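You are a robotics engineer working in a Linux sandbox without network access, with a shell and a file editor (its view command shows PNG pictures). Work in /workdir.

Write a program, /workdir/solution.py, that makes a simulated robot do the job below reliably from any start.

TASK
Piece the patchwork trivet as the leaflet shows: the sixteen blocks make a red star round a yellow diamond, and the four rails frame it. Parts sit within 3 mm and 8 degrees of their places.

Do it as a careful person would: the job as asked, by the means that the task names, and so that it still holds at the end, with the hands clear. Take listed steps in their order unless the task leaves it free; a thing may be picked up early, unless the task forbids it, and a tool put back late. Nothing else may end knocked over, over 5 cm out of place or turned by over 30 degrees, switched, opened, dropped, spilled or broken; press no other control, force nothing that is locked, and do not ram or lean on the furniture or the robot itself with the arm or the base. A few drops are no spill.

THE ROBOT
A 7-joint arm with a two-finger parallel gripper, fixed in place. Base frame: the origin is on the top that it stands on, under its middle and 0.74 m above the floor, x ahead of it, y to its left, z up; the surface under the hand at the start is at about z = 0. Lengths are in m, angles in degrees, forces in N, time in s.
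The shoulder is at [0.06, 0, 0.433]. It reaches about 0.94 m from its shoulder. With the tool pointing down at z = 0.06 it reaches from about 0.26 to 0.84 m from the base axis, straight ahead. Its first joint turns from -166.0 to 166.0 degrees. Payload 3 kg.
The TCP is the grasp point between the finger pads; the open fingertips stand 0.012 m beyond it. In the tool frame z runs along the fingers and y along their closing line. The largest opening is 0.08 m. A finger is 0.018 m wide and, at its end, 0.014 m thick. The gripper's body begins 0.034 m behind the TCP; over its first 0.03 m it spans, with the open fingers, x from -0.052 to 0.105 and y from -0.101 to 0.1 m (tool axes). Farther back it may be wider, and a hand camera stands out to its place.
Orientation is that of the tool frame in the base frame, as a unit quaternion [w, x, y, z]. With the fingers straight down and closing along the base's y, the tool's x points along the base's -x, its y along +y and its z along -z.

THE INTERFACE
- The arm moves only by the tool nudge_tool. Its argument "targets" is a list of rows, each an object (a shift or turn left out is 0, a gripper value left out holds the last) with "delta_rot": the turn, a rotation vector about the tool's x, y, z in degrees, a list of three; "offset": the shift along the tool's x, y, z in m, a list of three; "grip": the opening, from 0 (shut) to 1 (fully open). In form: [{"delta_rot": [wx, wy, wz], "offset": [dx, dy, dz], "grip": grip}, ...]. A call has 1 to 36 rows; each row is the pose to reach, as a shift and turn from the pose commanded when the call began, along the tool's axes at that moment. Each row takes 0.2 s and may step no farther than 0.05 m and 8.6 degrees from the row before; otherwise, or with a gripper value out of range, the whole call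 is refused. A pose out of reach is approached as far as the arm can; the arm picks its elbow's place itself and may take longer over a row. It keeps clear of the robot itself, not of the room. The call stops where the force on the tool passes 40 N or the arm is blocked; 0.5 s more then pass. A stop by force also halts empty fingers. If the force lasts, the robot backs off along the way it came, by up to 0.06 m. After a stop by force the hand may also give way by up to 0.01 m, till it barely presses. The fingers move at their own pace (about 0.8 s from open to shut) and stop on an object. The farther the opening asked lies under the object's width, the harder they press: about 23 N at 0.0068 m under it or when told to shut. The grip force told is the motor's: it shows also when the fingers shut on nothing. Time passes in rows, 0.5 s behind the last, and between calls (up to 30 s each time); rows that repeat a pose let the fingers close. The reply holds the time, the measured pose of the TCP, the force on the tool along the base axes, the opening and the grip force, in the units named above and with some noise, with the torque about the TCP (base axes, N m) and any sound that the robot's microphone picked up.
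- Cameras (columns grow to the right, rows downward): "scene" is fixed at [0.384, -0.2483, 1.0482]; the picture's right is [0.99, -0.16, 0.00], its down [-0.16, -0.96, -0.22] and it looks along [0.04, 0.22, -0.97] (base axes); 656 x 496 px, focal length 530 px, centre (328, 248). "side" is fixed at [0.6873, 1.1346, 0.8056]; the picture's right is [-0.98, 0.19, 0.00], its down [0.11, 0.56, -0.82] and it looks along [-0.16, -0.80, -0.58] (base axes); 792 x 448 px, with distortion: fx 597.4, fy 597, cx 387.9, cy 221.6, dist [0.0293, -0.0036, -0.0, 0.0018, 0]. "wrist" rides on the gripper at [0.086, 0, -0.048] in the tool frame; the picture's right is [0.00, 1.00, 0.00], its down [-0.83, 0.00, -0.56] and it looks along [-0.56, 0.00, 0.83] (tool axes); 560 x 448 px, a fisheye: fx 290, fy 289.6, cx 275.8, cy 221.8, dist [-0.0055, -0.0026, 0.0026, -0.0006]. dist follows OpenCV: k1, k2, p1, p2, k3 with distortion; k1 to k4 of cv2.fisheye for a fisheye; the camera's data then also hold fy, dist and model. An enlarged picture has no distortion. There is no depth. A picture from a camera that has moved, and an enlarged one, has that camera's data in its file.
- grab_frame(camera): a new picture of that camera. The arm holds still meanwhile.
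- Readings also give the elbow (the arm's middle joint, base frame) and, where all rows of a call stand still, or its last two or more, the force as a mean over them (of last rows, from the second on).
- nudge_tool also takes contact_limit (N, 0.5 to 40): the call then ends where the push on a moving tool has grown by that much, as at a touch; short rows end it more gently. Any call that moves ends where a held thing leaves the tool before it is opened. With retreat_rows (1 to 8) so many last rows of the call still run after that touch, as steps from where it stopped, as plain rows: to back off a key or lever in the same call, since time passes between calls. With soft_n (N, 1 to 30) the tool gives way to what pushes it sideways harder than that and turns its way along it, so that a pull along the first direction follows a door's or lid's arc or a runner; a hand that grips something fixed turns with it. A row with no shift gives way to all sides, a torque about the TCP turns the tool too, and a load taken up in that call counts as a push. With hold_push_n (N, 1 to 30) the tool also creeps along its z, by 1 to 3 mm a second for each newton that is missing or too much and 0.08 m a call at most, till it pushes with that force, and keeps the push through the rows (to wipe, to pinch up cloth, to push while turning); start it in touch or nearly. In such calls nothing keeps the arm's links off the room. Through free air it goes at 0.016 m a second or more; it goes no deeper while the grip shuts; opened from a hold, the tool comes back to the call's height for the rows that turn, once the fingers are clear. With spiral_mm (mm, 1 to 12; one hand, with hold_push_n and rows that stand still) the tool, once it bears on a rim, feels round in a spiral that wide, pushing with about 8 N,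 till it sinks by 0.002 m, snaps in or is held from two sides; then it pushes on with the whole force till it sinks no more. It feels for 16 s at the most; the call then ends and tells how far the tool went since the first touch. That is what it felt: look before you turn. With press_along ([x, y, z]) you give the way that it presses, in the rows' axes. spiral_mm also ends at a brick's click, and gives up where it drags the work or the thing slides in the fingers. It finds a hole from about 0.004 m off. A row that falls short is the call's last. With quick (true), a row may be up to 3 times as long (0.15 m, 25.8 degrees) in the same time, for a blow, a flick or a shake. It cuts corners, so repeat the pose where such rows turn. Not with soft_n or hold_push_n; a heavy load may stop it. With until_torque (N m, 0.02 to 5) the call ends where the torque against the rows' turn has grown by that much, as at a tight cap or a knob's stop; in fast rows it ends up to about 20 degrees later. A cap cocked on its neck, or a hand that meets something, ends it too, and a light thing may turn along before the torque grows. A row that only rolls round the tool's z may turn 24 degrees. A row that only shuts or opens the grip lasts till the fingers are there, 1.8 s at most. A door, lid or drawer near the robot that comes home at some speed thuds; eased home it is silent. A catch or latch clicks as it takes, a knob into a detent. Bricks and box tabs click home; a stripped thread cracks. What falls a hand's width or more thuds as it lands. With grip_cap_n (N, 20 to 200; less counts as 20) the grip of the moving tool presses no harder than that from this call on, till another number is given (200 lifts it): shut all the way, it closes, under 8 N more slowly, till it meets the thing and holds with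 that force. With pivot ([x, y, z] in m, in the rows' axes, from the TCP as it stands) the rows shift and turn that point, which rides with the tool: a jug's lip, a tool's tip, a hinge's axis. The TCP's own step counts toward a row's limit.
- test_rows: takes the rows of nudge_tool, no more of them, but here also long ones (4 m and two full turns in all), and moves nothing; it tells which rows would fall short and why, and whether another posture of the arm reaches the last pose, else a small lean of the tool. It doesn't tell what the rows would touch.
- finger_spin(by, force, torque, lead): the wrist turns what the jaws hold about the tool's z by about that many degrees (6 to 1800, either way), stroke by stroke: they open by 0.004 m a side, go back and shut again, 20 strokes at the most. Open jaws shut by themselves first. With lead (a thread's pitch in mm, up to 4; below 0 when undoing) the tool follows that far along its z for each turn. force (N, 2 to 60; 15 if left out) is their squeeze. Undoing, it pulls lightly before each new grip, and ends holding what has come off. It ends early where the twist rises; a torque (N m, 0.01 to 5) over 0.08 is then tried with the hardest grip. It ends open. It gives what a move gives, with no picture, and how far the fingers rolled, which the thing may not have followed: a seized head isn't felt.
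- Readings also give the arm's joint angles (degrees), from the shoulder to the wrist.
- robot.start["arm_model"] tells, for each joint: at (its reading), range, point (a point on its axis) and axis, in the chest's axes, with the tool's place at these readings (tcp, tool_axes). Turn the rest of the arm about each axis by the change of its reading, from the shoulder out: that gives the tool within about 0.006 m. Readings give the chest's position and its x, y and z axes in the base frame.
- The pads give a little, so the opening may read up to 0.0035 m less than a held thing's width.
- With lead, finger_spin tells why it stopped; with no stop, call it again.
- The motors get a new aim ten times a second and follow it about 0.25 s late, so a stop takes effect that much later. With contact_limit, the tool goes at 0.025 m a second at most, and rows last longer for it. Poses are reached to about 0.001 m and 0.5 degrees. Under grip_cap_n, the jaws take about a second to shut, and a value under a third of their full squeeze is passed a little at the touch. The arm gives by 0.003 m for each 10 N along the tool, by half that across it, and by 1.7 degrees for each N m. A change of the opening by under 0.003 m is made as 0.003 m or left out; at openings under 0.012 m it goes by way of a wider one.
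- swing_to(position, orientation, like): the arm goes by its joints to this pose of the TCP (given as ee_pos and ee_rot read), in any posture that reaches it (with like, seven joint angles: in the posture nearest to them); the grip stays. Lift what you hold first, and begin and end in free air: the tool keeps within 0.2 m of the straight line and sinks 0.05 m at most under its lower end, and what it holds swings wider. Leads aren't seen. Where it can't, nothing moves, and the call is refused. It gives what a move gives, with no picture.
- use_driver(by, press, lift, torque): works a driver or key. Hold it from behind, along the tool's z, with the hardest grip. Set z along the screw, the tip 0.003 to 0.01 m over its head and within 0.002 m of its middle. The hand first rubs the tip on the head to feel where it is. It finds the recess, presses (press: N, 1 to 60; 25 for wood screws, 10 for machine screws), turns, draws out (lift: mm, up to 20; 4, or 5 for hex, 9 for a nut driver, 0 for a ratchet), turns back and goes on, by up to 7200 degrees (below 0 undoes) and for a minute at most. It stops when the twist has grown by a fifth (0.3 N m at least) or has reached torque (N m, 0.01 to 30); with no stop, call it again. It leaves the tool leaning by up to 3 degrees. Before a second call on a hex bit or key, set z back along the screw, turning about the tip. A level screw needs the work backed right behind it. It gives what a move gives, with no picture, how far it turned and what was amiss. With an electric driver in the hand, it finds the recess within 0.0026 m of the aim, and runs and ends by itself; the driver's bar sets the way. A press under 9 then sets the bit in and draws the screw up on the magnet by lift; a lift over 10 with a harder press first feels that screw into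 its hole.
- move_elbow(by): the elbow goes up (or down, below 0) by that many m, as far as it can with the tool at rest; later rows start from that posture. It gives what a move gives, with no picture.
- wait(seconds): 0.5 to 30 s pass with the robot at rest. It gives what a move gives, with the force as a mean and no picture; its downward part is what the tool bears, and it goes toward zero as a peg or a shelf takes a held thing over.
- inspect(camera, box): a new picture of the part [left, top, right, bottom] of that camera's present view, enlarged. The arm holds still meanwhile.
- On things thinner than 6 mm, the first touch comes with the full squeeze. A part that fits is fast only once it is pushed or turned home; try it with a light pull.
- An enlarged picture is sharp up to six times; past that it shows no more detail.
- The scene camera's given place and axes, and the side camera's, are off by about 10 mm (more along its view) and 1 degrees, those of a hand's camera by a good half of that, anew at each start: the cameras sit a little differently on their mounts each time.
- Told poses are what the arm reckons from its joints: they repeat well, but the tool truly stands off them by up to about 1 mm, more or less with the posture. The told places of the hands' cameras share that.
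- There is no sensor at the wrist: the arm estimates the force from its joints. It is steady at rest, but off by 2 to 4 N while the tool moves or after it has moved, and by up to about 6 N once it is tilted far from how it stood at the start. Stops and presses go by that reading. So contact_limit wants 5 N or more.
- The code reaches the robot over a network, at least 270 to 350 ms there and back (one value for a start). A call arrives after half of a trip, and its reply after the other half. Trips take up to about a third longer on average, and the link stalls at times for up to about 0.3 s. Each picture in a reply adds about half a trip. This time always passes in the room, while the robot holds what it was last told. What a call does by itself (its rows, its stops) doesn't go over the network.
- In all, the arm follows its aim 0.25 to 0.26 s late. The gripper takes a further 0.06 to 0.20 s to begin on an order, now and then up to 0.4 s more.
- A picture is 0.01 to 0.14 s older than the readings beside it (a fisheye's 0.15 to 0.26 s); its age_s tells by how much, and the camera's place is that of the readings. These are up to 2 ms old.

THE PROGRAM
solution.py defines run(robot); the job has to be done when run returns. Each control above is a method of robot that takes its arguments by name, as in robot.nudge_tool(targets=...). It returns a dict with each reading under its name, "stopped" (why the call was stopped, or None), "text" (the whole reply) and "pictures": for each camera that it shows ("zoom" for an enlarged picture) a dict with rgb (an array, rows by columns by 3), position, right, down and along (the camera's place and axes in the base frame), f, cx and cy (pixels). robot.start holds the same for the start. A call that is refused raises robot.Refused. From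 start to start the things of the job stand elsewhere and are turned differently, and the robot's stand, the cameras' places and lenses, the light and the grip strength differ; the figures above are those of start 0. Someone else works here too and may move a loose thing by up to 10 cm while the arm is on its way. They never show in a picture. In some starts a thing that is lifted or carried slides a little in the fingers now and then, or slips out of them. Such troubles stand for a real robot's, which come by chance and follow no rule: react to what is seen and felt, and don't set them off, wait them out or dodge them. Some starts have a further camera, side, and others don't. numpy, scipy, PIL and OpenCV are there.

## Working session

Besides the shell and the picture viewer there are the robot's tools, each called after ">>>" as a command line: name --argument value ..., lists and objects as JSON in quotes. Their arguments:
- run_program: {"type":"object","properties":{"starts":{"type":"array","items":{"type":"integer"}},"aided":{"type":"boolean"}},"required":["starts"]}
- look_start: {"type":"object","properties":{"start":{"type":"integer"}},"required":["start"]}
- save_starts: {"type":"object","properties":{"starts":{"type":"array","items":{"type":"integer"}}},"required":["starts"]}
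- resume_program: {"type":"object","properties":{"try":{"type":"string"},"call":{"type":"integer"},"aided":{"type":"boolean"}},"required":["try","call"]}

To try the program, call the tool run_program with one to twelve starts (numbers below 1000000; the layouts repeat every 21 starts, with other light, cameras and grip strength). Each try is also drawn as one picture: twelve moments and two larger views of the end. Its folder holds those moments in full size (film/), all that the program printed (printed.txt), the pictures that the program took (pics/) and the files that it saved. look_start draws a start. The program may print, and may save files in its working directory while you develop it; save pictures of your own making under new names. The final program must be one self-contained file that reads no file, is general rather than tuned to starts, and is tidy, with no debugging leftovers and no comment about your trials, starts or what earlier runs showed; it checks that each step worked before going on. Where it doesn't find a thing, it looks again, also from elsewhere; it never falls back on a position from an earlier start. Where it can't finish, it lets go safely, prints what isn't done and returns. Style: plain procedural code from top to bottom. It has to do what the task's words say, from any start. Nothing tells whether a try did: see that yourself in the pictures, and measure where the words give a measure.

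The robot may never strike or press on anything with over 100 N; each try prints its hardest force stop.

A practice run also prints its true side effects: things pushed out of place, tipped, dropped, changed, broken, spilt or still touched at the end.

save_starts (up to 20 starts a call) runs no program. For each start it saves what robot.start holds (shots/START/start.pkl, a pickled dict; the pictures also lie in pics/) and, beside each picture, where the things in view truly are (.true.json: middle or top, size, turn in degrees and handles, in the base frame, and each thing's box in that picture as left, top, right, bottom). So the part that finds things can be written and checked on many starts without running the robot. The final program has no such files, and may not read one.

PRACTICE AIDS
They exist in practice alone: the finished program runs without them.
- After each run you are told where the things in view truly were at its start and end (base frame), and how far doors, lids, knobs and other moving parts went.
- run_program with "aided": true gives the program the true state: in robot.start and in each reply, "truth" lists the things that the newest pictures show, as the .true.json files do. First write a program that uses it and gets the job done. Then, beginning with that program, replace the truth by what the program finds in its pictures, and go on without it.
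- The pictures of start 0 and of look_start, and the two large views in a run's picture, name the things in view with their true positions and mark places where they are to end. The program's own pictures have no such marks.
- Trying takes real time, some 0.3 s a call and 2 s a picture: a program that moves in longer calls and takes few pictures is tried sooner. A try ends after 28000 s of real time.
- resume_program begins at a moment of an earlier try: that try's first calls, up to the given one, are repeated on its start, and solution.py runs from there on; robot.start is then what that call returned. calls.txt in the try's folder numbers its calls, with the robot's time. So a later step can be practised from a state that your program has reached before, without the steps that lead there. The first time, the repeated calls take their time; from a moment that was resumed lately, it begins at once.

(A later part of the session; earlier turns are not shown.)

```bash
cd /workdir && cat src/e_tumbled.py src/f_arm.py
```

```text
# ---------------------------------------------------------------- parts that have fallen, and lean or stand on an edge

CORNERS = np.array(list(itertools.product((-1, 1), repeat=3)))
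CORNER_PAIRS = np.array([(a, b) for a, b in itertools.combinations(range(8), 2) if a ^ b in (1, 2, 4)])
BLOCK_EXTENT = np.array([BLOCK_HALF, BLOCK_HALF, BLOCK_THICK / 2]) - 0.0004  # to the middle of the chamfers
DIRECTIONS = 12


def strange_edges(view):
    """For each direction, every pixel's distance from the nearest edge of that direction that no known thing explains."""
    rgb = cv2.GaussianBlur(np.sqrt(view["rgb"] * np.float32(255)), (0, 0), 1.0)
    dx, dy = cv2.Sobel(rgb, -1, 1, 0), cv2.Sobel(rgb, -1, 0, 1)
    edges = (cv2.Canny(dx.astype(np.int16), dy.astype(np.int16), 14, 30, L2gradient=True) > 0) & (usable_pixels(view) > 0)
    angle = np.degrees(np.arctan2(2 * (dx * dy).sum(2), (dx * dx - dy * dy).sum(2))) / 2 + 90
    known = np.zeros(edges.shape, np.uint8)
    for T, low, high in board_boxes(S["board"]) + [box_of(part["kind"], part["at"]) for part in S["parts"]]:
        corners = project(view, carry(T, np.where(CORNERS > 0, high, low))).clip(-2e4, 2e4).round().astype(np.int32)
        top = [pair for pair in CORNER_PAIRS if (CORNERS[pair, 2] > 0).all()]
        cv2.polylines(known, list(corners[top + [(3, 5)]]), False, 1, 5)
    edges &= known == 0
    return np.array([cv2.distanceTransform(np.uint8(~edges | (abs(wrap(angle - 180 * k / DIRECTIONS, 180)) > 16)), cv2.DIST_L2, 3)
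                     for k in range(DIRECTIONS)])


def outline_score(view, distances, centres, turns, tolerance):
    """For blocks at these centres and turns: the share of their visible edges that lie on strange edges of the picture."""
    axes, eye = turns.as_matrix(), camera_of(view)[:3, 3]
    corners = project(view, centres[:, None] + (CORNERS * BLOCK_EXTENT) @ axes.transpose(0, 2, 1))
    local_eye = ((eye - centres)[:, None] @ axes)[:, 0]
    faces = CORNERS[CORNER_PAIRS].mean(1)
    visible = (local_eye[:, None] * faces > BLOCK_EXTENT).any(2)
    a, b = corners[:, CORNER_PAIRS[:, 0]], corners[:, CORNER_PAIRS[:, 1]]
    weight = visible * np.linalg.norm(b - a, axis=2) ** 0.5
    direction = np.round(np.arctan2((b - a)[..., 1], (b - a)[..., 0]) / np.pi * DIRECTIONS).astype(int) % DIRECTIONS
    pixels = tolerance * view["focal"][0] / np.linalg.norm(local_eye, axis=1, keepdims=True)
    score = 0
    for share in (0.15, 0.5, 0.85):
        u, v = np.moveaxis((a + share * (b - a) + 0.5).astype(int).clip(0, np.array(distances.shape[:0:-1]) - 1), -1, 0)
        score = score + (weight / (1 + (distances[direction, v, u] / pixels) ** 2)).sum(1)
    return score / (3 * weight.sum(1))


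def tumbled_block(views, point):
    """The pose of a block not known so far, in any attitude, that the views best agree on near the point; None if they show none.

    Random poses are scored, and the best of them are varied by ever smaller steps.
    """
    random, maps = np.random.default_rng(0), [strange_edges(view) for view in views]
    boxes = board_boxes(S["board"]) + loose_boxes()
    centres = point * (1, 1, 0) + random.uniform((-0.13, -0.13, 0.007), (0.13, 0.13, 0.05), (300000, 3))
    turns = Rotation.from_quat(random.normal(size=(len(centres), 4)))
    for step, keep in zip(np.geomspace(0.006, 0.0005, 12), np.geomspace(3000, 20, 12).astype(int)):
        lowest = centres[:, 2] - np.abs(turns.as_matrix()[:, 2]) @ BLOCK_EXTENT
        room = np.minimum.reduce([low_distance(centres, boxes), tall_distance(centres) - 0.008, stand_distance(centres)])
        possible = np.flatnonzero((lowest > -0.002 - step) & (lowest < 0.03) & (room > 0.004 - step))
        if not len(possible):
            return None
        centres, turns = centres[possible], turns[possible]
        scores = np.prod([outline_score(view, edges, centres, turns, max(0.7 * step, 0.001)) for view, edges in zip(views, maps)], 0)
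        best = np.argsort(-scores)[:keep]
        T, score = pose(centres[best[0]], turns[best[0]].as_rotvec(degrees=True)), scores[best[0]] ** (1 / len(views))
        best = np.resize(best, max(5 * keep, 3000))
        noise = random.normal(size=(len(best), 6)) * (np.arange(len(best)) >= keep)[:, None] * step / 2
        centres, turns = centres[best] + noise[:, :3], Rotation.from_rotvec(noise[:, 3:] / 0.02) * turns[best]
    return T @ pose(turn=(180 * (T[2, 2] < 0), 0, 0)) @ pose((0, 0, BLOCK_THICK / 2)) if score > 0.55 else None


def has_fallen(part):
    """Whether the part leans, and so was measured from several sides; one picture or a touch would not improve on that."""
    return part["doubt"] == 0


def holes_near(views, point):
    """Where two views' lines of sight to dark spots meet, at a height that a part may have."""
    plane, seen, holes = pose((point[0], point[1], LOW_TOP)), [], []
    for view in views:
        rgb, valid = plan_view(view, plane, 0.22, 0.001)
        seen.append([(camera_of(view)[:3, 3], plan_point(plane, rgb, 0.001, pixel)) for pixel in dark_spots(rgb, valid)])
    for first, second in itertools.combinations(seen, 2):
        for (eye, spot), (other_eye, other_spot) in itertools.product(first, second):
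            hole = meeting_point([eye, other_eye], [spot, other_spot], 0.001)
            miss = np.linalg.norm(np.cross(hole - eye, spot - eye)) / np.linalg.norm(spot - eye)
            if miss < 0.001 and 0.008 < hole[2] < 0.055:
                holes.append(hole)
    return holes


def fallen_rails(views, point):
    """The poses of the loose rails near the point that lean or lie on the board."""
    found, rails = [], []
    for a, b in itertools.combinations(holes_near(views, point), 2):
        x, y, z = b - a
        if abs(np.linalg.norm(b - a) - 2 * HOLE_X) < 0.003:
            T = pose((a + b) / 2, (0, 0, np.degrees(np.arctan2(y, x)))) @ pose(turn=(0, -np.degrees(np.arctan2(z, np.hypot(x, y))), 0))
            shares = [fit_part(view, "rail", T, (0.003, 0.0015), (0.0005, 0.0005, 0.0005, 10, 0.5, 0.3), 0.0011)[1] for view in views]
            found.append((np.mean(sorted(shares)[-2:]), T))
    for share, T in sorted(found, key=lambda item: -item[0]):
        if share > 0.55 and all(apart(T, other) > 0.015 for other in rails):
            rails.append(T)
    return [T for T in rails if (tilt_of(T) > 4 or over_board("rail", T)) and not in_seated_part(T)]


# ---------------------------------------------------------------- the arm's kinematics

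def load_arm(start):
    model, chest = start["arm_model"], np.array(start["chest position"])
    points, axes = np.array(model["point"]) + chest, np.array(model["axis"])
    axes /= np.linalg.norm(axes, axis=1, keepdims=True)
    twists = np.zeros((7, 4, 4))
    for twist, point, axis in zip(twists, points, axes):
        twist[:3, :3], twist[:3, 3] = np.cross(np.eye(3), axis), np.cross(point, axis)
    tool = pose(model["tcp"] + chest)
    tool[:3, :3] = Rotation.from_matrix(np.transpose(model["tool_axes"])).as_matrix()
    wrist, forearm, across = points[4], -axes[4], axes[5]
    balls = [(4, wrist + forearm * a + across * b, r) for a, b, r in (
        (0, 0, 0.056), (0, 0.075, 0.058), (0.08, 0.09, 0.046), (0.16, 0.07, 0.05), (0.24, 0.01, 0.06), (0.33, 0, 0.062))]
    balls += [(6, carry(tool, at), r) for *at, r in (
        (0, 0, -0.14, 0.047), (0, 0, -0.2, 0.047), (0, 0, -0.255, 0.047), (0.03, -0.06, -0.135, 0.034))]
    S["arm"] = {"points": points, "axes": axes, "twists": twists, "tool": tool, "balls": balls,
                "at": np.array(model["at"]), "limits": np.transpose(model["range"])}


def chain(joints):
    """For joint angles (N, 7): how each link has moved from the model's posture, and the hand's pose."""
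    arm, T, links = S["arm"], np.eye(4), []
    for twist, angle in zip(arm["twists"], np.radians(joints - arm["at"]).T[..., None, None]):
        T = T @ (np.eye(4) + np.sin(angle) * twist + (1 - np.cos(angle)) * (twist @ twist))
        links.append(T)
    return links, T @ arm["tool"]


def solve_arm(hands, joints, elbow_up=False):
    """Joint angles near the given ones that reach the poses and keep off the limits, and which of them do."""
    arm = S["arm"]
    low, high = arm["limits"] + [[8], [-8]]
    upright = np.array([0, 0, 2e-5, 0, 0, 0, 0])
    for step in range(30):
        links, reached = chain(joints)
        turn = Rotation.from_matrix(hands[:, :3, :3] @ reached[:, :3, :3].transpose(0, 2, 1)).as_rotvec()
        error = np.hstack([hands[:, :3, 3] - reached[:, :3, 3], 0.3 * turn])
        axes = np.stack([T[:, :3, :3] @ axis for T, axis in zip(links, arm["axes"])], 1)
        points = np.stack([T[:, :3, :3] @ point + T[:, :3, 3] for T, point in zip(links, arm["points"])], 1)
        slopes = np.concatenate([np.cross(axes, reached[:, None, :3, 3] - points), 0.3 * axes], 2)
        excess = np.radians(np.clip(joints, low, high) - joints)
        pull = upright * (elbow_up and step < 22)
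        weight = 0.02 * (excess != 0) + pull + (2e-3 if step < 8 else 1e-4)
        wish = slopes @ error[..., None] + (0.02 * excess - pull * np.radians(joints))[..., None]
        change = np.linalg.solve(slopes @ slopes.transpose(0, 2, 1) + weight[..., None] * np.eye(7), wish)[..., 0]
        joints = joints + np.degrees(change) / np.maximum(1, np.abs(change).max(1, keepdims=True) / 0.4)
    return joints, (np.abs(error).max(1) < 0.001) & (np.abs(excess).max(1) < 0.06)


def first_guesses(hands):
    """Postures to solve from: the plain one, with the last joint wound either way, and the wrist flipped either way."""
    angle, guesses = azimuth(hands[:, :3, 3]), []
    for aside, flip, wound in ((0, 0, 20), (0, 0, -110), (20, 145, -45), (-20, -145, -45)):
        last = wrap(angle + aside + 180 - yaw_of(hands) - flip - wound / 2 + 22) + wound / 2 - 22
        guesses.append(np.column_stack(np.broadcast_arrays(angle + aside, 30, 0, 135, flip, 20, last)))
    return np.array(guesses, float)


# ---------------------------------------------------------------- room round the hand

BODY_POINTS = np.vstack([box_points(low, high, 0.019) for low, high in HAND_BOXES])
FINGER_POINTS = np.vstack([box_points((-0.009, 0, -0.009), (0.009, 0.0145, TIP), 0.009),
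                           box_points((-0.0105, 0.01, -0.034), (0.0105, 0.027, -0.017), 0.018)])


def part_points(kind, T):
    return carry(T, box_points(*box_of(kind, T)[1:], 0.015))


def stand_distance(points):
    column = np.hypot(radius_of(points), np.maximum(points[..., 2] - SHOULDER[2], 0)) - COLUMN_RADIUS
    pedestal = np.maximum(np.linalg.norm(points[..., :2], axis=-1) - PEDESTAL_RADIUS, points[..., 2] - PLATE[0][2])
    return np.minimum.reduce([box_distance(points, np.eye(4), *np.array(PLATE)), column, pedestal])


def board_boxes(board):
    boxes = [(board, np.array([-BOARD_HALF, -BOARD_HALF, -BOARD_THICK]), np.array([BOARD_HALF, BOARD_HALF, 0]))]
    for (x, y), (radius, height, _) in free_pegs():
        r = radius + 0.001
        boxes.append((board @ pose((x, y, 0)), np.array([-r, -r, 0]), np.array([r, r, height])))
    return boxes + seated_boxes(board)


def loose_boxes(but=None):
    boxes = (box_of(part["kind"], part["at"]) for part in S["parts"] if part is not but)
    return [(T, low - 0.0015, high + 0.0015) for T, low, high in boxes]


def low_distance(points, boxes):
    """Distance from each point to the nearest of the boxes, where it is under 0.03."""
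    flat = points.reshape(-1, 3)
    distance = np.full(len(flat), 0.03)
    index = np.flatnonzero(flat[:, 2] < 0.085)
    x, y = flat[index, 0], flat[index, 1]
    for T, low, high in boxes:
        reach = np.linalg.norm(low) + 0.03
        near = index[(abs(x - T[0, 3]) < reach) & (abs(y - T[1, 3]) < reach)]
        if len(near):
            distance[near] = np.minimum(distance[near], box_distance(flat[near], T, low, high))
    return distance.reshape(points.shape[:-1])


def hand_room(hands, opening, load=None, touching=False, target=None, board=None):
    """Spare room round the hand's body with its load, and round the fingers, for each pose.

    load holds points of the carried part in the hand's frame; when touching, it may rest on low things.
    target is the loose part that the fingers go for. The map's heights are discounted by S["discount"].
    """
    boxes = board_boxes(S["board"] if board is None else board) if "board" in S else []
    others = boxes + loose_boxes(target)
    wary = 0.0 if S["calibrated"] else 0.015
    points = carry_all(hands, BODY_POINTS)
    body = np.minimum.reduce([low_distance(points, boxes + loose_boxes()) - 0.004, floor_distance(points) - 0.004,
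                              tall_distance(points + (0, 0, S["discount"])) - 0.007 - wary, stand_distance(points) - 0.004]).min(1)
    if load is not None:
        points = carry_all(hands, load)
        body = np.minimum(body, np.minimum(tall_distance(points) + 0.006 * touching, stand_distance(points) - 0.003).min(1))
        if not touching:
            body = np.minimum(body, np.minimum(low_distance(points, others), floor_distance(points)).min(1) - 0.004)
    finger = FINGER_POINTS + np.reshape(opening, (-1, 1, 1)) * (0, 0.5, 0)
    points = carry_all(hands, np.concatenate([finger, finger * (1, -1, 1)], 1))
    fingers = np.minimum.reduce([low_distance(points, others), points[..., 2],
                                 tall_distance(points) + 0.003 - wary, stand_distance(points) - 0.004]).min(1)
    return body, fingers


def arm_room(joints):
    links, _ = chain(joints)
    room = np.inf
    for link, centre, radius in S["arm"]["balls"]:
        points = links[link][:, :3, :3] @ centre + links[link][:, :3, 3]
        room = np.minimum(room, np.minimum(tall_distance(points) - 0.012, stand_distance(points)) - radius)
    return room


def rate_ways(ways, opening, load=None, target=None, board=None):
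    """How awkward each way is (inf if it cannot be done), and the joint angles at its start.

    A way is a few hand poses joined by straight moves, from free air down to the work.
    Poses that have failed before are shunned.
    """
    ways = np.asarray(ways)
    count = len(ways)
    opening = np.broadcast_to(opening, count)
    load = None if load is None else np.broadcast_to(load, (count, *load.shape[-2:]))
    body, fingers, alive = np.full(count, np.inf), np.full(count, np.inf), np.arange(count)
    cost, start = np.full(count, np.inf), np.zeros((count, 7))
    for k in reversed(range(ways.shape[1])):
        room = hand_room(ways[alive, k], opening[alive], None if load is None else load[alive], k > 0, target, board)
        body[alive], fingers[alive] = np.minimum(body[alive], room[0]), np.minimum(fingers[alive], room[1])
        alive = alive[(body[alive] > 0) & (fingers[alive] > 0)]
        if not len(alive):
            return cost, start
    guesses = first_guesses(ways[alive, -1])
    tiled = np.tile(ways[alive], (len(guesses), 1, 1, 1))
    joints, good = solve_arm(tiled[:, -1], guesses.reshape(-1, 7), elbow_up=True)
    room = arm_room(joints)
    for k in reversed(range(ways.shape[1] - 1)):
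        before = joints
        joints, reached = solve_arm(tiled[:, k], joints)
        good &= reached & (np.abs(joints - before).max(1) < 30)
        room = np.minimum(room, arm_room(joints))
    margin = np.abs(joints[:, None] - S["arm"]["limits"]).min((1, 2))
    posture = np.abs(joints[:, 2]) / 25 + np.abs(joints[:, 4]) / 100 + np.clip(1 - margin / 20, 0, 1) + np.clip(1 - room / 0.02, 0, 1)
    posture = np.where(good & (room > 0), posture, np.inf).reshape(len(guesses), -1)
    start[alive] = joints.reshape(len(guesses), -1, 7)[posture.argmin(0), np.arange(len(alive))]
    cost[alive] = posture.min(0) + np.clip(1 - body[alive] / 0.015, 0, 1) + np.clip(1 - fingers[alive] / 0.005, 0, 1)
    for shunned in S["shunned"]:
        gap = np.abs(ways - shunned)[..., :3, :]
        cost += 2.5 * ((gap[..., 3].max(-1) < 0.012) & (gap[..., :3].max((-2, -1)) < 0.15)).any(1)
    return cost, start


# ---------------------------------------------------------------- moving

def note(reply):
    """Keep a reply's readings, in the frame that the hand camera's places are told in. Returns why it stopped."""
    w, x, y, z = reply["ee_rot"]
    hand = pose(reply["ee_pos"] + S["shift"])
    hand[:3, :3] = Rotation.from_quat([x, y, z, w]).as_matrix()
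    S.update(hand=hand, joints=np.array(reply["joint angles"]), opening=reply["grip_width"])
    return reply["stopped"]


def rows_through(goals, step):
    rows, last = [], np.eye(4)
    for goal in inverse(S["hand"]) @ goals:
        leg = inverse(last) @ goal
        count = int(max(np.linalg.norm(leg[:3, 3]) / step, np.linalg.norm(rotation_of(leg)) / 6)) + 1
        for share in np.arange(1, count + 1) / count:
            T = last @ pose(leg[:3, 3] * share, rotation_of(leg) * share)
            rows.append({"offset": T[:3, 3].tolist(), "delta_rot": rotation_of(T).tolist()})
        last = goal
    return rows


def move(*goals, step=0.02, **options):
    """Straight moves through the goals. Returns why the arm stopped short, if it did."""
    rows = rows_through(goals, step)
    stopped = note(S["robot"].nudge_tool(targets=rows[:36], **options))
    return move(goals[-1], step=step, **options) if len(rows) > 36 and not stopped else stopped


def feel(goal, force=7, step=0.0012):
    """A slow straight move that ends at a touch. Returns whether there was one: felt, or shown by the hand staying above the goal."""
    return bool(move(goal, step=step, contact_limit=force)) or S["hand"][2, 3] > goal[2, 3] + 0.0025


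def set_grip(opening):
    return note(S["robot"].nudge_tool(targets=[{"grip": float(np.clip(opening / FULL_OPEN, 0, 1))}]))


def grip_gently(width):
    """Close in small steps, and shut all the way only on a thing at least this wide. Returns whether the fingers hold one.

    Fingers that have missed would otherwise wedge it against its neighbours.
    """
    openings = np.linspace(S["opening"], width - 0.007, max(int((S["opening"] - width + 0.007) / 0.0035), 1) + 1)[1:]
    stopped = note(S["robot"].nudge_tool(targets=[{"grip": float(opening / FULL_OPEN)} for opening in openings]))
    return not stopped and S["opening"] > width - 0.004 and not set_grip(0) and S["opening"] > width - 0.004


def held_points():
    return part_points(S["held"]["kind"], S["held"]["at"]) if S["held"] else None


def room_along(postures):
    """Least spare room while the joints go straight from each posture to the next."""
    steps = [np.linspace(a, b, int((np.abs(b - a) * (1, 1, 1, 1, 0.5, 0.5, 0.25)).max()) + 2) for a, b in zip(postures, postures[1:])]
    joints = np.vstack(steps)
    body, fingers = hand_room(chain(joints)[1], S["opening"], held_points())
    return min(body.min(), fingers.min() - 0.004, arm_room(joints).min())


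def route(start, end, rise, middle, timing):
    """Postures from start to end on which the hand keeps its height.

    It may rise on the way, keep to a middle radius, and turn early or late (timing under or over 1).
    """
    a, b = chain(np.array([start, end]))[1][:, :3, 3]
    radii = radius_of(np.array([a, b]))
    legs = int(max(np.ptp(radii) / 0.15, abs(end[0] - start[0]) / 50, np.abs(end - start)[2:6].max() / 60)) + 1
    shares = np.linspace(0, 1, max(legs, 3 if middle or timing != 1 else 1) + 1)
    shares = shares if rise else shares[1:-1]
    if not len(shares):
        return [start, end]
    joints = start + (end - start) * shares[:, None]
    joints[:, 6] = start[6] + (end[6] - start[6]) * shares ** timing
    hands = chain(joints)[1]
    for hand, share in zip(hands, shares):
        radius = middle if middle and 0 < share < 1 else radii[0] + share * (radii[1] - radii[0])
        hand[:3, 3] = polar(radius, azimuth(hand[:3, 3]), a[2] + share * (b[2] - a[2]) + rise)
    return [start, *solve_arm(hands, joints)[0], end]


def swing(hand, posture):
    x, y, z, w = Rotation.from_matrix(hand[:3, :3]).as_quat().tolist()
    stopped = note(S["robot"].swing_to(position=(hand[:3, 3] - S["shift"]).tolist(), orientation=[w, x, y, z], like=posture.tolist()))
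    if stopped:
        raise RuntimeError(stopped)


def rise_clear():
    """Go straight up until the fingers and their load are above the parts, as far as there is room overhead."""
    load = held_points()
    lowest = carry(S["hand"], FINGER_POINTS if load is None else np.vstack([FINGER_POINTS, load]))[:, 2].min()
    hands = np.array([raised(S["hand"], height) for height in np.arange(0, max(LOW_TOP + 0.006 - lowest, 0) + 0.004, 0.005)])
    room = hand_room(hands, S["opening"], load, touching=True)[0]
    free = np.minimum.accumulate(room) > min(room[0], 0.001) - 0.001
    if free.sum() > 1:
        move(hands[free][-1], step=0.012)


def back_off():
    """Leave a cramped place by a short straight move, outwards or upwards. Returns whether there was room for one."""
    outward = np.array(polar(1, azimuth(S["hand"][:3, 3]), 0)) - (SHOULDER[0], 0, 0)
    steps = [(0.06, 0.015), (0.04, 0.04), (0, 0.05), (-0.04, 0.04)]
    for out, up in steps if radius_of(S["hand"][:3, 3]) < 0.4 else steps[::-1]:
        hands = np.array([pose((outward * out + (0, 0, up)) * share) @ S["hand"] for share in (0, 0.25, 0.5, 0.75, 1)])
        room = np.minimum(*hand_room(hands, S["opening"], held_points()))
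        if room[1:].min() > min(room[0], 0.002) - 0.001:
            return not move(hands[-1], step=0.012, contact_limit=15)
    return False


def travel(goal, joints):
    """Go through free air to the goal in the given posture, as low as there is room for and the arm allows."""
    rise_clear()
    rises = (0, 0.025, 0.06, 0.12, 0.2, 0.3)
    for attempt, lowest in enumerate((0, 1, 0, 2, 3)):
        if attempt in (2, 4):
            back_off()
        start = S["joints"]
        wanted = min(room_along([start, start]) - 0.002, room_along([joints, joints]) - 0.002, 0.006)
        routes = (route(start, joints, rise, middle, timing) for rise in rises[lowest:]
                  for middle in (None, 0.42, 0.32)[lowest % 2:] for timing in (1, 4, 0.25))
        postures = next((r for r in routes if room_along(r) > wanted), None)
        if postures is None:
            continue
        try:
            for posture, hand in zip(postures[1:], [*chain(np.array(postures))[1][1:-1], goal]):
                swing(hand, posture)
            return
        except S["robot"].Refused:
            continue
    S["shunned"].append(goal)
    raise RuntimeError("no free route")


def look(point=None, half=None):
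    """A picture from the hand camera: all of it, or enlarged to what lies within half of the point."""
    if point is None:
        picture = S["robot"].grab_frame(camera="wrist")["pictures"]["wrist"]
    else:
        lens = dict(S["lens"], told=S["hand"] @ camera_on_hand())
        rows, columns = lens["rgb"].shape[:2]
        centre = np.clip(project(lens, np.array(point)), 20, (columns - 20, rows - 20))
        span = max(47, lens["focal"][0] * np.arctan2(half, np.linalg.norm(camera_of(lens)[:3, 3] - point)))
        box = np.clip([centre - span, centre + span], 0, (columns, rows)).astype(int).ravel().tolist()
        picture = S["robot"].inspect(camera="wrist", box=box)["pictures"]["zoom"]
    view = make_view(picture, S["opening"])
    S["shift"] = S["shift"] + 0.15 * (view["hand"][:3, 3] - S["hand"][:3, 3])
    S["hand"] = view["hand"]
    return view


def viewing_pose(point, yaw, lean, distance):
    """The hand pose whose camera looks straight at the point."""
    hand = hand_pose((0, 0, 0), yaw, lean)
    return pose(point - carry(hand @ camera_on_hand(), (0, 0, distance))) @ hand


def nearly_at(hand):
    step = inverse(S["hand"]) @ hand
    return (np.linalg.norm(step[..., :3, 3], axis=-1) < 0.025) & (Rotation.from_matrix(step[..., :3, :3]).magnitude() < np.radians(22))


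def detour(hands, joints):
    """What it costs to get to each pose; staying where the hand is counts as a gain."""
    return np.where(nearly_at(hands), -0.5, np.abs(joints - S["joints"]).max(1) / 300)


def go_to_best(hands, costs):
    """Travel to the handiest of the poses that the arm can get to. Returns whether it did."""
    awkward, joints = rate_ways(np.array(hands)[:, None], S["opening"], held_points())
    total = awkward + costs + np.abs(joints - S["joints"]).max(1) / 200
    for index in np.argsort(total)[:4]:
        if np.isfinite(total[index]):
            try:
                travel(hands[index], joints[index])
                return True
            except RuntimeError:
                continue
    return False
```

```bash
cd /workdir && cat src/g_survey.py src/h_job.py
```

```text
# ---------------------------------------------------------------- getting to know the table

SWEEP_RADIUS, SWEEP_HEIGHT, SWEEP_END = 0.47, 0.36, 100  # beyond that azimuth a post stands on the plate


def sweep_to(angle):
    """Go to a high pose at this azimuth, the camera looking almost straight down. Returns whether the arm got there."""
    return go_to_best([hand_pose(polar(SWEEP_RADIUS, angle, SWEEP_HEIGHT), angle + 270, 25)], 0)


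def find_board_roughly():
    """Find the board in the scene camera's picture or else from above; the arm ends high up."""
    move(raised(S["hand"], max(0.0, SWEEP_HEIGHT - S["hand"][2, 3])), step=0.04)
    view = make_view(S["robot"].grab_frame(camera="scene")["pictures"]["scene"], 0)
    view["usable"] = np.ones(view["rgb"].shape[:2], np.uint8)
    board, score = spot_board(view, (0.4, 0.05), 0.4, range(0, 90, 6))
    for angle in (10, 50, -30, 90, -70):
        if score < 0.65 and sweep_to(angle):
            board, score = spot_board(look(), S["hand"][:2, 3], 0.3, range(0, 90, 6))
    if score < 0.65:
        raise RuntimeError("the board is nowhere to be seen")
    return board


def sweep(middle):
    """Overlapping views from above, along an arc across the board's azimuth."""
    angles = np.arange(min(middle + 60, SWEEP_END), middle - 75, -10)
    views = [look() for angle in angles[::-1 if azimuth(S["hand"][:3, 3]) < middle else 1] if sweep_to(angle)]
    if len(views) < 5:
        raise RuntimeError("cannot get above the table")
    return views


def best_board(views, near):
    """The board's pose from the one of the views that is closest to it."""
    view = min(views, key=lambda v: np.linalg.norm(v["told"][:2, 3] - near[:2, 3]))
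    board, _ = spot_board(view, near[:2, 3], 0.1, range(0, 90, 3))
    return levelled(fit_board(view, board, (0.008, 0.004, 0.003), (0.01, 0.01, 0.01, 1, 1, 4))[0], S["level"])


def tip_height(hand):
    """Height of the fingertips' lowest edge."""
    return carry(hand, [(-0.009, 0, TIP), (0.009, 0, TIP)])[:, 2].min()


def touch_down(lowest, force=7):
    """Feel straight down, the fingertips going no lower than given. The height at which they touch, or None."""
    touched = feel(raised(S["hand"], lowest - tip_height(S["hand"])), force)
    return tip_height(S["hand"]) if touched else None


def view_board_all_round():
    """Close views of the board from several sides, and its pose in each."""
    views, boards = [], []
    for turn, aside, distance in ((270, 0.06, 0.2), (350, 0, 0.24), (270, -0.07, 0.28), (180, 0.07, 0.24), (100, 0, 0.24), (180, -0.06, 0.18)):
        centre = S["board"][:3, 3]
        choices = [(change, farther) for change in (0, -15, 15, -30) for farther in (0, 0.05, 0.1, 0.18)]
        hands = [viewing_pose(centre, azimuth(centre) + turn + change, 0, distance + farther) @ pose((0, aside, 0)) for change, farther in choices]
        if go_to_best(hands, np.array([abs(change) / 20 + farther * 10 for change, farther in choices])):
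            view = look(centre, 0.14)
            board, score = spot_board(view, centre, 0.12, yaw_of(S["board"]) + np.arange(-30, 31, 2))
            board, share = fit_board(view, board, (0.006, 0.003, 0.002, 0.0015), (0.01, 0.01, 0.01, 2, 2, 3))
            if score > 0.3 and share > 0.55:
                views.append(view)
                boards.append(board)
                S["board"] = levelled(board, S["level"])
    return views, boards


def feel_level():
    """Measure the height of the board's face by a touch between its pegs."""
    set_grip(0)
    for attempt in range(3):
        above = S["board"][:3, 3] + (0, 0, 0.05)
        if go_to_best([hand_pose(above, yaw_of(S["board"]) + turn) for turn in range(0, 360, 90)], 0) and board_is_there(look()):
            feel(raised(S["hand"], -0.028), step=0.005)
            height = touch_down(S["level"] - 0.008)
            move(raised(S["hand"], 0.06))
            if height is not None and abs(height - S["level"]) < 0.004:
                S["level"] = height
                return
        find_board_again()


def calibrate():
    """Measure how the camera sits on the hand. The views must agree, which they do only if the board has stayed put."""
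    for attempt in range(4):
        views, boards = view_board_all_round()
        if len(views) < 4:
            continue
        mount, board, error = solve_mount(views, boards)
        if error < 0.0009:
            boards = [view["told"] @ mount @ inverse(camera_of(view)) @ T for view, T in zip(views, boards)]
            S.update(mount=mount, board=board, calibrated=True)
            feel_level()
            S["mount"] = solve_mount(views, boards)[0]
            return find_board_again()
    raise RuntimeError("the views of the board do not agree")


def begin(robot):
    start = robot.start
    lens = make_view(start["pictures"]["wrist"], start["grip_width"])
    S.clear()
    S.update(robot=robot, lens=lens, shift=lens["hand"][:3, 3] - start["ee_pos"], mount=np.eye(4), calibrated=False,
             level=BOARD_THICK, seats=seats(), parts=[], held=None, shunned=[], slid=np.zeros(3), discount=0.0)
    load_arm(start)
    note(start)


def face_leaflet():
    """Turn the board's frame so that its top is the side on which the leaflet stands."""
    frames = [S["board"] @ spin(turn) for turn in range(0, 360, 90)]
    beyond = [(x, 0.27, 0.12) for x in (-0.06, 0, 0.06)]
    S["board"] = min(frames, key=lambda T: tall_distance(carry(T, beyond)).mean())


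def list_parts(views):
    S["parts"] = agreed_parts([part for view in views for part in find_parts(view, view["told"][:3, 3], 0.5)])


def survey():
    """Map the table, calibrate the camera and list the loose parts."""
    board = find_board_roughly()
    views = sweep(azimuth(board[:3, 3]))
    S["board"] = S["board as mapped"] = best_board(views, board)
    build_map(views)
    calibrate()
    for view in views:
        view.pop("usable", None)
    build_map(views)
    face_leaflet()
    list_parts(views)
    unmap_parts()


# ---------------------------------------------------------------- looking again

def view_from_above(point, distance, half, earlier):
    """A picture of what lies round the point, from the handiest side that the earlier views were not taken from; or None."""
    choices = [(yaw, lean, farther) for yaw in range(0, 360, 30) for lean in (0, 20) for farther in (0, 0.08)]
    hands = np.array([viewing_pose(point, yaw, lean, distance + farther) for yaw, lean, farther in choices])
    costs = np.array([(20 - lean) / 60 + farther * 10 for _, lean, farther in choices])
    costs += [0 if in_sight(carry(hand, CAMERA_AT), point) else 5 for hand in hands]
    for view in earlier:
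        costs += 3 * (abs(wrap(yaw_of(hands) - yaw_of(view["hand"]))) < 50)
    return look(point, half) if go_to_best(hands, costs) else None


def held_boxes(view):
    return [box_of(S["held"]["kind"], view["hand"] @ S["held"]["at"])] if S["held"] else []


def board_is_there(view):
    """Check the board's pose against a picture, and take up small changes."""
    board, share = fit_board(view, S["board"], (0.003, 0.0015), (0.0008, 0.0008, 0.0007, 0.1, 0.1, 0.25), held_boxes(view))
    if share < 0.55 or apart(board, S["board"]) > 0.002:
        return False
    S["board"] = levelled(board, S["level"])
    return True


def find_board_again():
    """Look for the board from above, first nearby and then far round, until two pictures in a row agree on it."""
    last, sure = [], False
    for attempt in range(8):
        reach = 0.13 if attempt < 3 else 0.4
        view = view_from_above(S["board"][:3, 3], 0.22 if sure else 0.28, 0.16 if sure else 2 * reach, last)
        if view is None:
            break
        last = [view]
        if sure and board_is_there(view):
            return
        board, score = spot_board(view, S["board"][:3, 3], reach, yaw_of(S["board"]) + np.arange(-45, 46, 3))
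        board, share = fit_board(view, board, (0.007, 0.004, 0.002, 0.0015), (0.006, 0.006, 0.0006, 0.1, 0.1, 3), held_boxes(view))
        sure = score > 0.25 and share > 0.55
        if sure:
            S["board"] = levelled(board, S["level"])
    raise RuntimeError("the board is lost")


def any_loose(kind):
    """Whether a loose part is known that is of this kind, or may be."""
    return any(part["kind"] in (kind, *UNNAMED) for part in S["parts"])


def search_near(point, kind):
    """Look round a point from three sides, for a part of this kind above all."""
    point = np.array([point[0], point[1], S["level"]])
    views = []
    for distance in (0.26, 0.22, 0.28):
        view = view_from_above(point, distance, 0.24 if kind == "rail" else 0.17, views)
        views += [view] if view else []
    sightings = [part for view in views for part in find_parts(view, point, 0.2)]
    if kind == "rail":
        fallen = [{"kind": kind, "at": at, "doubt": 0.0} for at in fallen_rails(views, point)]
        sightings = [part for part in sightings if all(apart(part["at"], other["at"]) > 0.02 for other in fallen)] + fallen
    elif len(views) > 1 and (at := tumbled_block(views, point)) is not None:
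        same = [part for part in sightings if tilt_of(at) < 12 and np.linalg.norm((part["at"] - at)[:3, 3]) < 0.007]
        sightings = [part for part in sightings if part["kind"] == "rail" or apart(part["at"], at) > 0.025]
        sightings += same or [{"kind": "tumbled", "at": at, "doubt": 0.0}]
    remember(sightings)


def search_everywhere(kind):
    """Sweep the table anew, then look more closely at the board and round the robot's stand."""
    find_board_again()
    centre = S["board"][:3, 3]
    list_parts(sweep(azimuth(centre)))
    for point in [centre] + [polar(0.24, azimuth(centre) + angle, 0) for angle in (-55, -20, -85, 30)]:
        if not any_loose(kind):
            search_near(point, kind)


# ---------------------------------------------------------------- picking

def grasp(turn, along, lean, depth):
    """A hand pose in a part's frame: the fingertips' lowest edge is depth under its top and along from its middle."""
    hand = hand_pose((0, 0, 0), 0, lean)
    edge = carry(hand, (-0.009 * np.clip(lean / 30, -1, 1), 0, TIP))
    return spin(turn) @ pose((along - edge[0], 0, -depth - tip_height(hand))) @ hand


def fine_grasps(kind):
    """Shallow grasps, from which a part can be let down beside its neighbours: poses and costs, by turn and variant."""
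    if kind == "rail":
        turns, shifts, depth = (0, 180), (0, 0.02, 0.04, 0.06), 0.007
    else:
        turns, shifts, depth = (0, 90, 180, 270), (0, -0.009, 0.009), 0.0055
    variants = [(along, lean) for along in shifts for lean in (0, -12, 12, 25, 40)]
    hands = [[grasp(turn, along, lean, depth + abs(lean) * 4e-5) for along, lean in variants] for turn in turns]
    return np.array(hands), np.array([[abs(along) / max(shifts) + abs(lean) / 8 for along, lean in variants]] * len(turns))


def coarse_grasps(kind):
    """Grasps at any lean, and for blocks at any turn, to bring a part out of an awkward place."""
    turns, shifts = ((0, 180), np.arange(-0.08, 0.09, 0.02)) if kind == "rail" else (range(0, 360, 15), (0, -0.007, 0.007, -0.014, 0.014))
    choices = [(turn, along, lean, depth) for turn in turns for along in shifts for lean in (0, -12, 15, 30, 40, 50, 57)
               for depth in (0.009, 0.006) if turn % 90 == 0 or abs(along) < 0.01]
    costs = [1.5 * (turn % 45 > 0) + 1.0 * (turn % 90 > 0) + 0.6 * abs(along) / max(shifts) + abs(lean) / 60 + 0.5 * (depth < 0.008)
             for turn, along, lean, depth in choices]
    return np.array([grasp(*choice) for choice in choices]), np.array(costs)


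def turning_grasps():
    """Grasps by a block's near end with the hand leaning far over, from which it can be stood on an edge."""
    return np.array([grasp(turn, -0.01, 50, 0.009) for turn in range(0, 360, 90)]), np.zeros(4)


def grip_widths(kind, hands):
    """How wide a part is along the closing line, for hand poses in its frame."""
    return 2 * np.abs(hands[:, :2, 1]) @ half_size(kind)[:2]


def plan_pick(part, grasps, costs):
    """The best way to take the part with one of the grasps, or None."""
    kind, at = part["kind"], part["at"]
    if tilt_of(at) < 2.5:
        at = levelled(at, at[2, 3])
    grasps, costs = grasps[np.isfinite(costs)], costs[np.isfinite(costs)]
    hands, widths = at @ grasps, grip_widths(kind, grasps)
    load = carry_all(inverse(grasps), part_points(kind, np.eye(4)))
    outward = pose(np.array(polar(0.06, azimuth(at[:3, 3]), 0.038)) - (SHOULDER[0], 0, 0))
    hovers = ((0, raised(hands, 0.055)), (0.4, outward @ hands), (0.5, raised(hands, 0.025) @ pose((0, 0, -0.05))))
    best = None
    for (hover_cost, hover), (gap_cost, gap) in itertools.product(hovers, ((0, 0.012), (0.6, 0.006))):
        worth = np.flatnonzero(costs + hover_cost + gap_cost < (best["cost"] if best else np.inf))
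        if not len(worth):
            continue
        ways = np.stack([hover, raised(hands, 0.022), hands], 1)[worth]
        awkward, joints = rate_ways(ways, widths[worth] + gap, load[worth], part)
        total = awkward + costs[worth] + hover_cost + gap_cost + detour(ways[:, 0], joints)
        k = total.argmin()
        if total[k] < (best["cost"] if best else np.inf):
            best = {"cost": total[k], "way": ways[k], "joints": joints[k], "at": at, "width": widths[worth[k]], "gap": gap}
    return best


def in_reach(way):
    return "would fall short" not in S["robot"].test_rows(targets=rows_through(way, 0.02))


def look_at_part(part):
    """Measure the part and its neighbours from close by. Returns whether it is where it was thought to be."""
    kind, point = part["kind"], part["at"][:3, 3]
    view = look(point, 0.13 if kind == "rail" else 0.075)
    sightings = find_parts(view, point, 0.09)
    own = [seen for seen in sightings if seen["kind"] == kind and apart(seen["at"], part["at"]) < 0.018]
    own = own[0] if own else measure_part(view, kind, part["at"])
    remember(sightings)
    if own:
        part.update(own)
    return bool(own)


def look_again_for(part):
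    forget(part)
    search_near(part["at"][:3, 3], part["kind"])


def holding():
    return S["opening"] > 0.012


def hover_over(part, grasps, costs):
    """Bring the shut fingers above the part and measure it from there. Returns the plan for taking it, or None."""
    if S["opening"] > 0.003:
        set_grip(0)
    looked = False
    for attempt in range(5):
        plan = plan_pick(part, grasps, costs)
        if plan is None:
            return None
        if looked and nearly_at(plan["way"][0]):
            if in_reach(plan["way"]):
                return plan
            S["shunned"].append(plan["way"][-1])
            continue
        S["shunned"].append(plan["way"][-1])
        if not nearly_at(plan["way"][0]):
            travel(plan["way"][0], plan["joints"])
        looked = has_fallen(part) or look_at_part(part)
        if not looked:  # the shut fingers may hide it
            set_grip(plan["width"] + plan["gap"])
            looked = look_at_part(part)
            set_grip(0)
        if not looked:
            look_again_for(part)
            return None
        S["shunned"].pop()
    return None


def feel_top(part, plan):
    """Correct the part's pose by a touch on its top, as a picture tells its height too roughly. Returns whether it was felt."""
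    hover, low, hand = plan["way"]
    depth = -tip_height(inverse(plan["at"]) @ hand)
    if move(hover, low, raised(hand, depth + 0.006)) or not feel(raised(hand, depth - 0.008)):
        return False
    part["at"] = along_sight(plan["at"], part["eye"], tip_height(inverse(plan["at"]) @ S["hand"]))
    move(part["at"] @ inverse(plan["at"]) @ raised(hand, depth + 0.004))
    return True


def close_on(part, plan):
    """Go down from above the part and grip it. Returns whether that worked."""
    in_hand = inverse(plan["way"][-1]) @ plan["at"]
    if not has_fallen(part) and not feel_top(part, plan):
        return False
    hand = part["at"] @ inverse(in_hand)
    set_grip(plan["width"] + plan["gap"])
    if has_fallen(part) and move(*plan["way"][:2], contact_limit=10):
        return False
    if feel(hand, step=0.003) and S["hand"][2, 3] > hand[2, 3] + 0.0015:
        return False
    if not grip_gently(2 * half_size(part["kind"])[1]) or S["opening"] > plan["width"] + 0.003:
        set_grip(plan["width"] + plan["gap"])
        return False
    in_hand[[0, 2], 3] = (inverse(S["hand"]) @ part["at"])[[0, 2], 3]
    S["held"] = {"kind": part["kind"], "at": in_hand}
    forget(part)
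    return True


def pick(part, grasps, costs):
    """Take the part with the best of the grasps. Returns whether the hand now holds it."""
    plan = hover_over(part, grasps, costs)
    if plan is None:
        return False
    hover, low, hand = plan["way"]
    taken = close_on(part, plan)
    stopped = move(raised(S["hand"], low[2, 3] - S["hand"][2, 3]), hover, step=0.012)
    if not stopped and not nearly_at(hover):
        stopped = move(hover, step=0.012)
    if stopped or taken and not holding():
        raise RuntimeError(stopped or "the part slipped out")
    if not taken:
        S["shunned"].append(hand)
        find_board_again()
        look_again_for(part)
    return taken


def measure_grip():
    """Measure how the part sits in the fingers, as it may have slid. Returns whether it is fit to be seated so."""
    kind, in_hand = S["held"]["kind"], S["held"]["at"]
    view = look(carry(S["hand"], (0.05 if kind == "rail" else 0.01, 0, 0.008)), 0.05)
    spread = (0.004, 0.0004, 0.003, 0.3, 3, 0.6) if abs(in_hand[1, 1]) > 0.7 else (0.0004, 0.004, 0.003, 3, 0.3, 0.6)
    best = 0.6, None
    for pitch in (0, -10, 10, -22, 22, -36, 36):
        for x, z in itertools.product((0, -0.006, 0.006, -0.012, 0.012), (0, 0.003)):
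            guess = pose((x, 0, z + 0.01), (0, pitch, 0)) @ pose((0, 0, -0.01)) @ in_hand
            T, share = fit_part(view, kind, view["hand"] @ guess, (0.004, 0.003, 0.002, 0.001), spread, 0.0002, held=True)
            if share > best[0] + 0.02:
                best = share, inverse(view["hand"]) @ T
        if best[0] > 0.68:
            break
    if best[1] is None:
        return False
    at, rise = best[1], (inverse(best[1]) @ in_hand)[2, 3]
    if kind != "rail" and abs(rise) < 0.0012:  # it has not slid, and the touch told its height better than a picture does
        at = along_sight(at, np.array(CAMERA_AT), rise)
    S["held"]["at"] = at
    return tilt_of(at @ inverse(in_hand)) < 6 and tip_height(inverse(at)) < -0.0012


# ---------------------------------------------------------------- setting a part aside, to take it anew

def mapped_surface(points):
    """For each set of points: the height under them if it is all flat and low (else nan), and that of its highest bump."""
    heights = S["heights"][map_cell(points)]
    least, low, middle, high, most = np.percentile(heights, (0, 10, 50, 90, 100), axis=-1)
    return np.where((least > -0.015) & (most < 0.016) & (high - low < 0.005), middle, np.nan), most - middle


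def free_places(kind):
    """Poses on the table with room all round for a part, the handiest first, and their costs."""
    hx, hy, _ = half_size(kind)
    ticks = np.arange(-0.45, 0.46, 0.025)
    spots = np.stack(np.meshgrid(ticks, ticks, [0]), -1).reshape(-1, 3) + S["board"][:3, 3]
    spots = spots[(radius_of(spots) > 0.31) & (radius_of(spots) < 0.68)]
    places = np.array([pose(spot, (0, 0, turn)) for spot in spots for turn in range(0, 360, 30)])
    around = carry_all(places, box_points((-hx - 0.024, -hy - 0.024, 0), (hx + 0.024, hy + 0.024, 0), 0.012))
    room = np.minimum(low_distance(around, board_boxes(S["board"]) + loose_boxes()), tall_distance(around) - 0.05).min(1)
    places[:, 2, 3], bump = mapped_surface(around)
    costs = 4 * abs(radius_of(places[:, :3, 3]) - 0.45) + 300 * np.maximum(bump - 0.003, 0)
    costs += sum(weight * np.linalg.norm(places[:, :2, 3] - T[:2, 3], axis=1) for weight, T in ((3, S["board"]), (2, S["hand"])))
    free = np.flatnonzero(np.isfinite(places[:, 2, 3]) & (room > 0.004))
    free = free[np.argsort(costs[free])[:500]]
    return places[free], costs[free]


def lower_till_touch():
    """Lower the held part until it rests on something."""
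    lowest = carry(S["hand"], held_points())[:, 2].min()
    touched = feel(raised(S["hand"], min(0.0, 0.014 - lowest)), step=0.005) or feel(raised(S["hand"], -0.035), step=0.002)
    if not touched or not holding():
        raise RuntimeError("the part could not be set down")


def lower_at_free_place(pitches, then=()):
    """Rest the held part on a free place, pitched by the first of the angles that leaves the hand room.

    There must also be room for the hand to lean by each of the angles in then.
    """
    places, costs = free_places(S["held"]["kind"])
    for pitch in pitches if len(places) else ():
        hands = places @ inverse(S["held"]["at"]) @ pose(turn=(0, -pitch, 0))
        points = carry_all(hands, held_points())
        hands[:, :3, 3] += places[:, :3, 3] - np.column_stack([points[..., :2].mean(1), points[..., 2].min(1)])
        ways = np.stack([raised(hands, 0.055), raised(hands, 0.02), hands] + [hands @ pose(turn=(0, lean, 0)) for lean in then], 1)
        awkward, joints = rate_ways(ways, S["opening"], held_points())
        best = (awkward + costs + np.abs(joints - S["joints"]).max(1) / 200).argmin()
        if np.isfinite(awkward[best]):
            travel(ways[best, 0], joints[best])
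            lower_till_touch()
            return
    raise RuntimeError("there is no room to set the part down")


def release():
    """Open the fingers a little. Returns where the part was."""
    at = S["hand"] @ S["held"]["at"]
    set_grip(S["opening"] + 0.012)
    S["held"] = None
    return at


def set_aside(pitches=(0, 10, -10, 20, -20, 30, -30, 40, -40, 50, -50)):
    """Put the held part down where there is room on all sides, and see how it lies."""
    kind = S["held"]["kind"]
    lower_at_free_place(pitches)
    at = release()
    move(raised(S["hand"], 0.055))
    if kind in UNNAMED:
        set_grip(0)
        search_near(at[:3, 3], kind)
    else:
        top = part_points(kind, at)[:, 2].min() + half_size(kind)[2]
        S["parts"].append({"kind": kind, "at": levelled(at, top), "doubt": 1.0})


def turn_over():
    """Stand the held, upside-down block on an edge, grip it anew leaning the other way, and lay it down face up."""
    lower_at_free_place((88, 84, 80), then=(25, 50, 70))
    at = release()
    middle = carry(at, (0, 0, -BLOCK_THICK / 2))
    stopped = move(hand_pose(middle + (0, 0, 0.014), yaw_of(S["hand"]), 35), step=0.005, contact_limit=12)
    if stopped or not grip_gently(2 * BLOCK_HALF):
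        raise RuntimeError("the block did not stay on its edge")
    S["held"] = {"kind": "blank", "at": inverse(S["hand"]) @ at}
    move(raised(S["hand"], 0.045), step=0.012)
    set_aside((170, 160, 150, 140, 130))


def move_out(part):
    """Take the part in any way that works and set it down in the open, face up if possible. Returns whether there was a way."""
    if part["kind"] == "blank" and plan_pick(part, *turning_grasps()):
        if pick(part, *turning_grasps()):
            turn_over()
        return True
    grasps, costs = coarse_grasps(part["kind"])
    if not plan_pick(part, grasps, costs):
        return False
    if pick(part, grasps, costs):
        set_aside()
    return True
```

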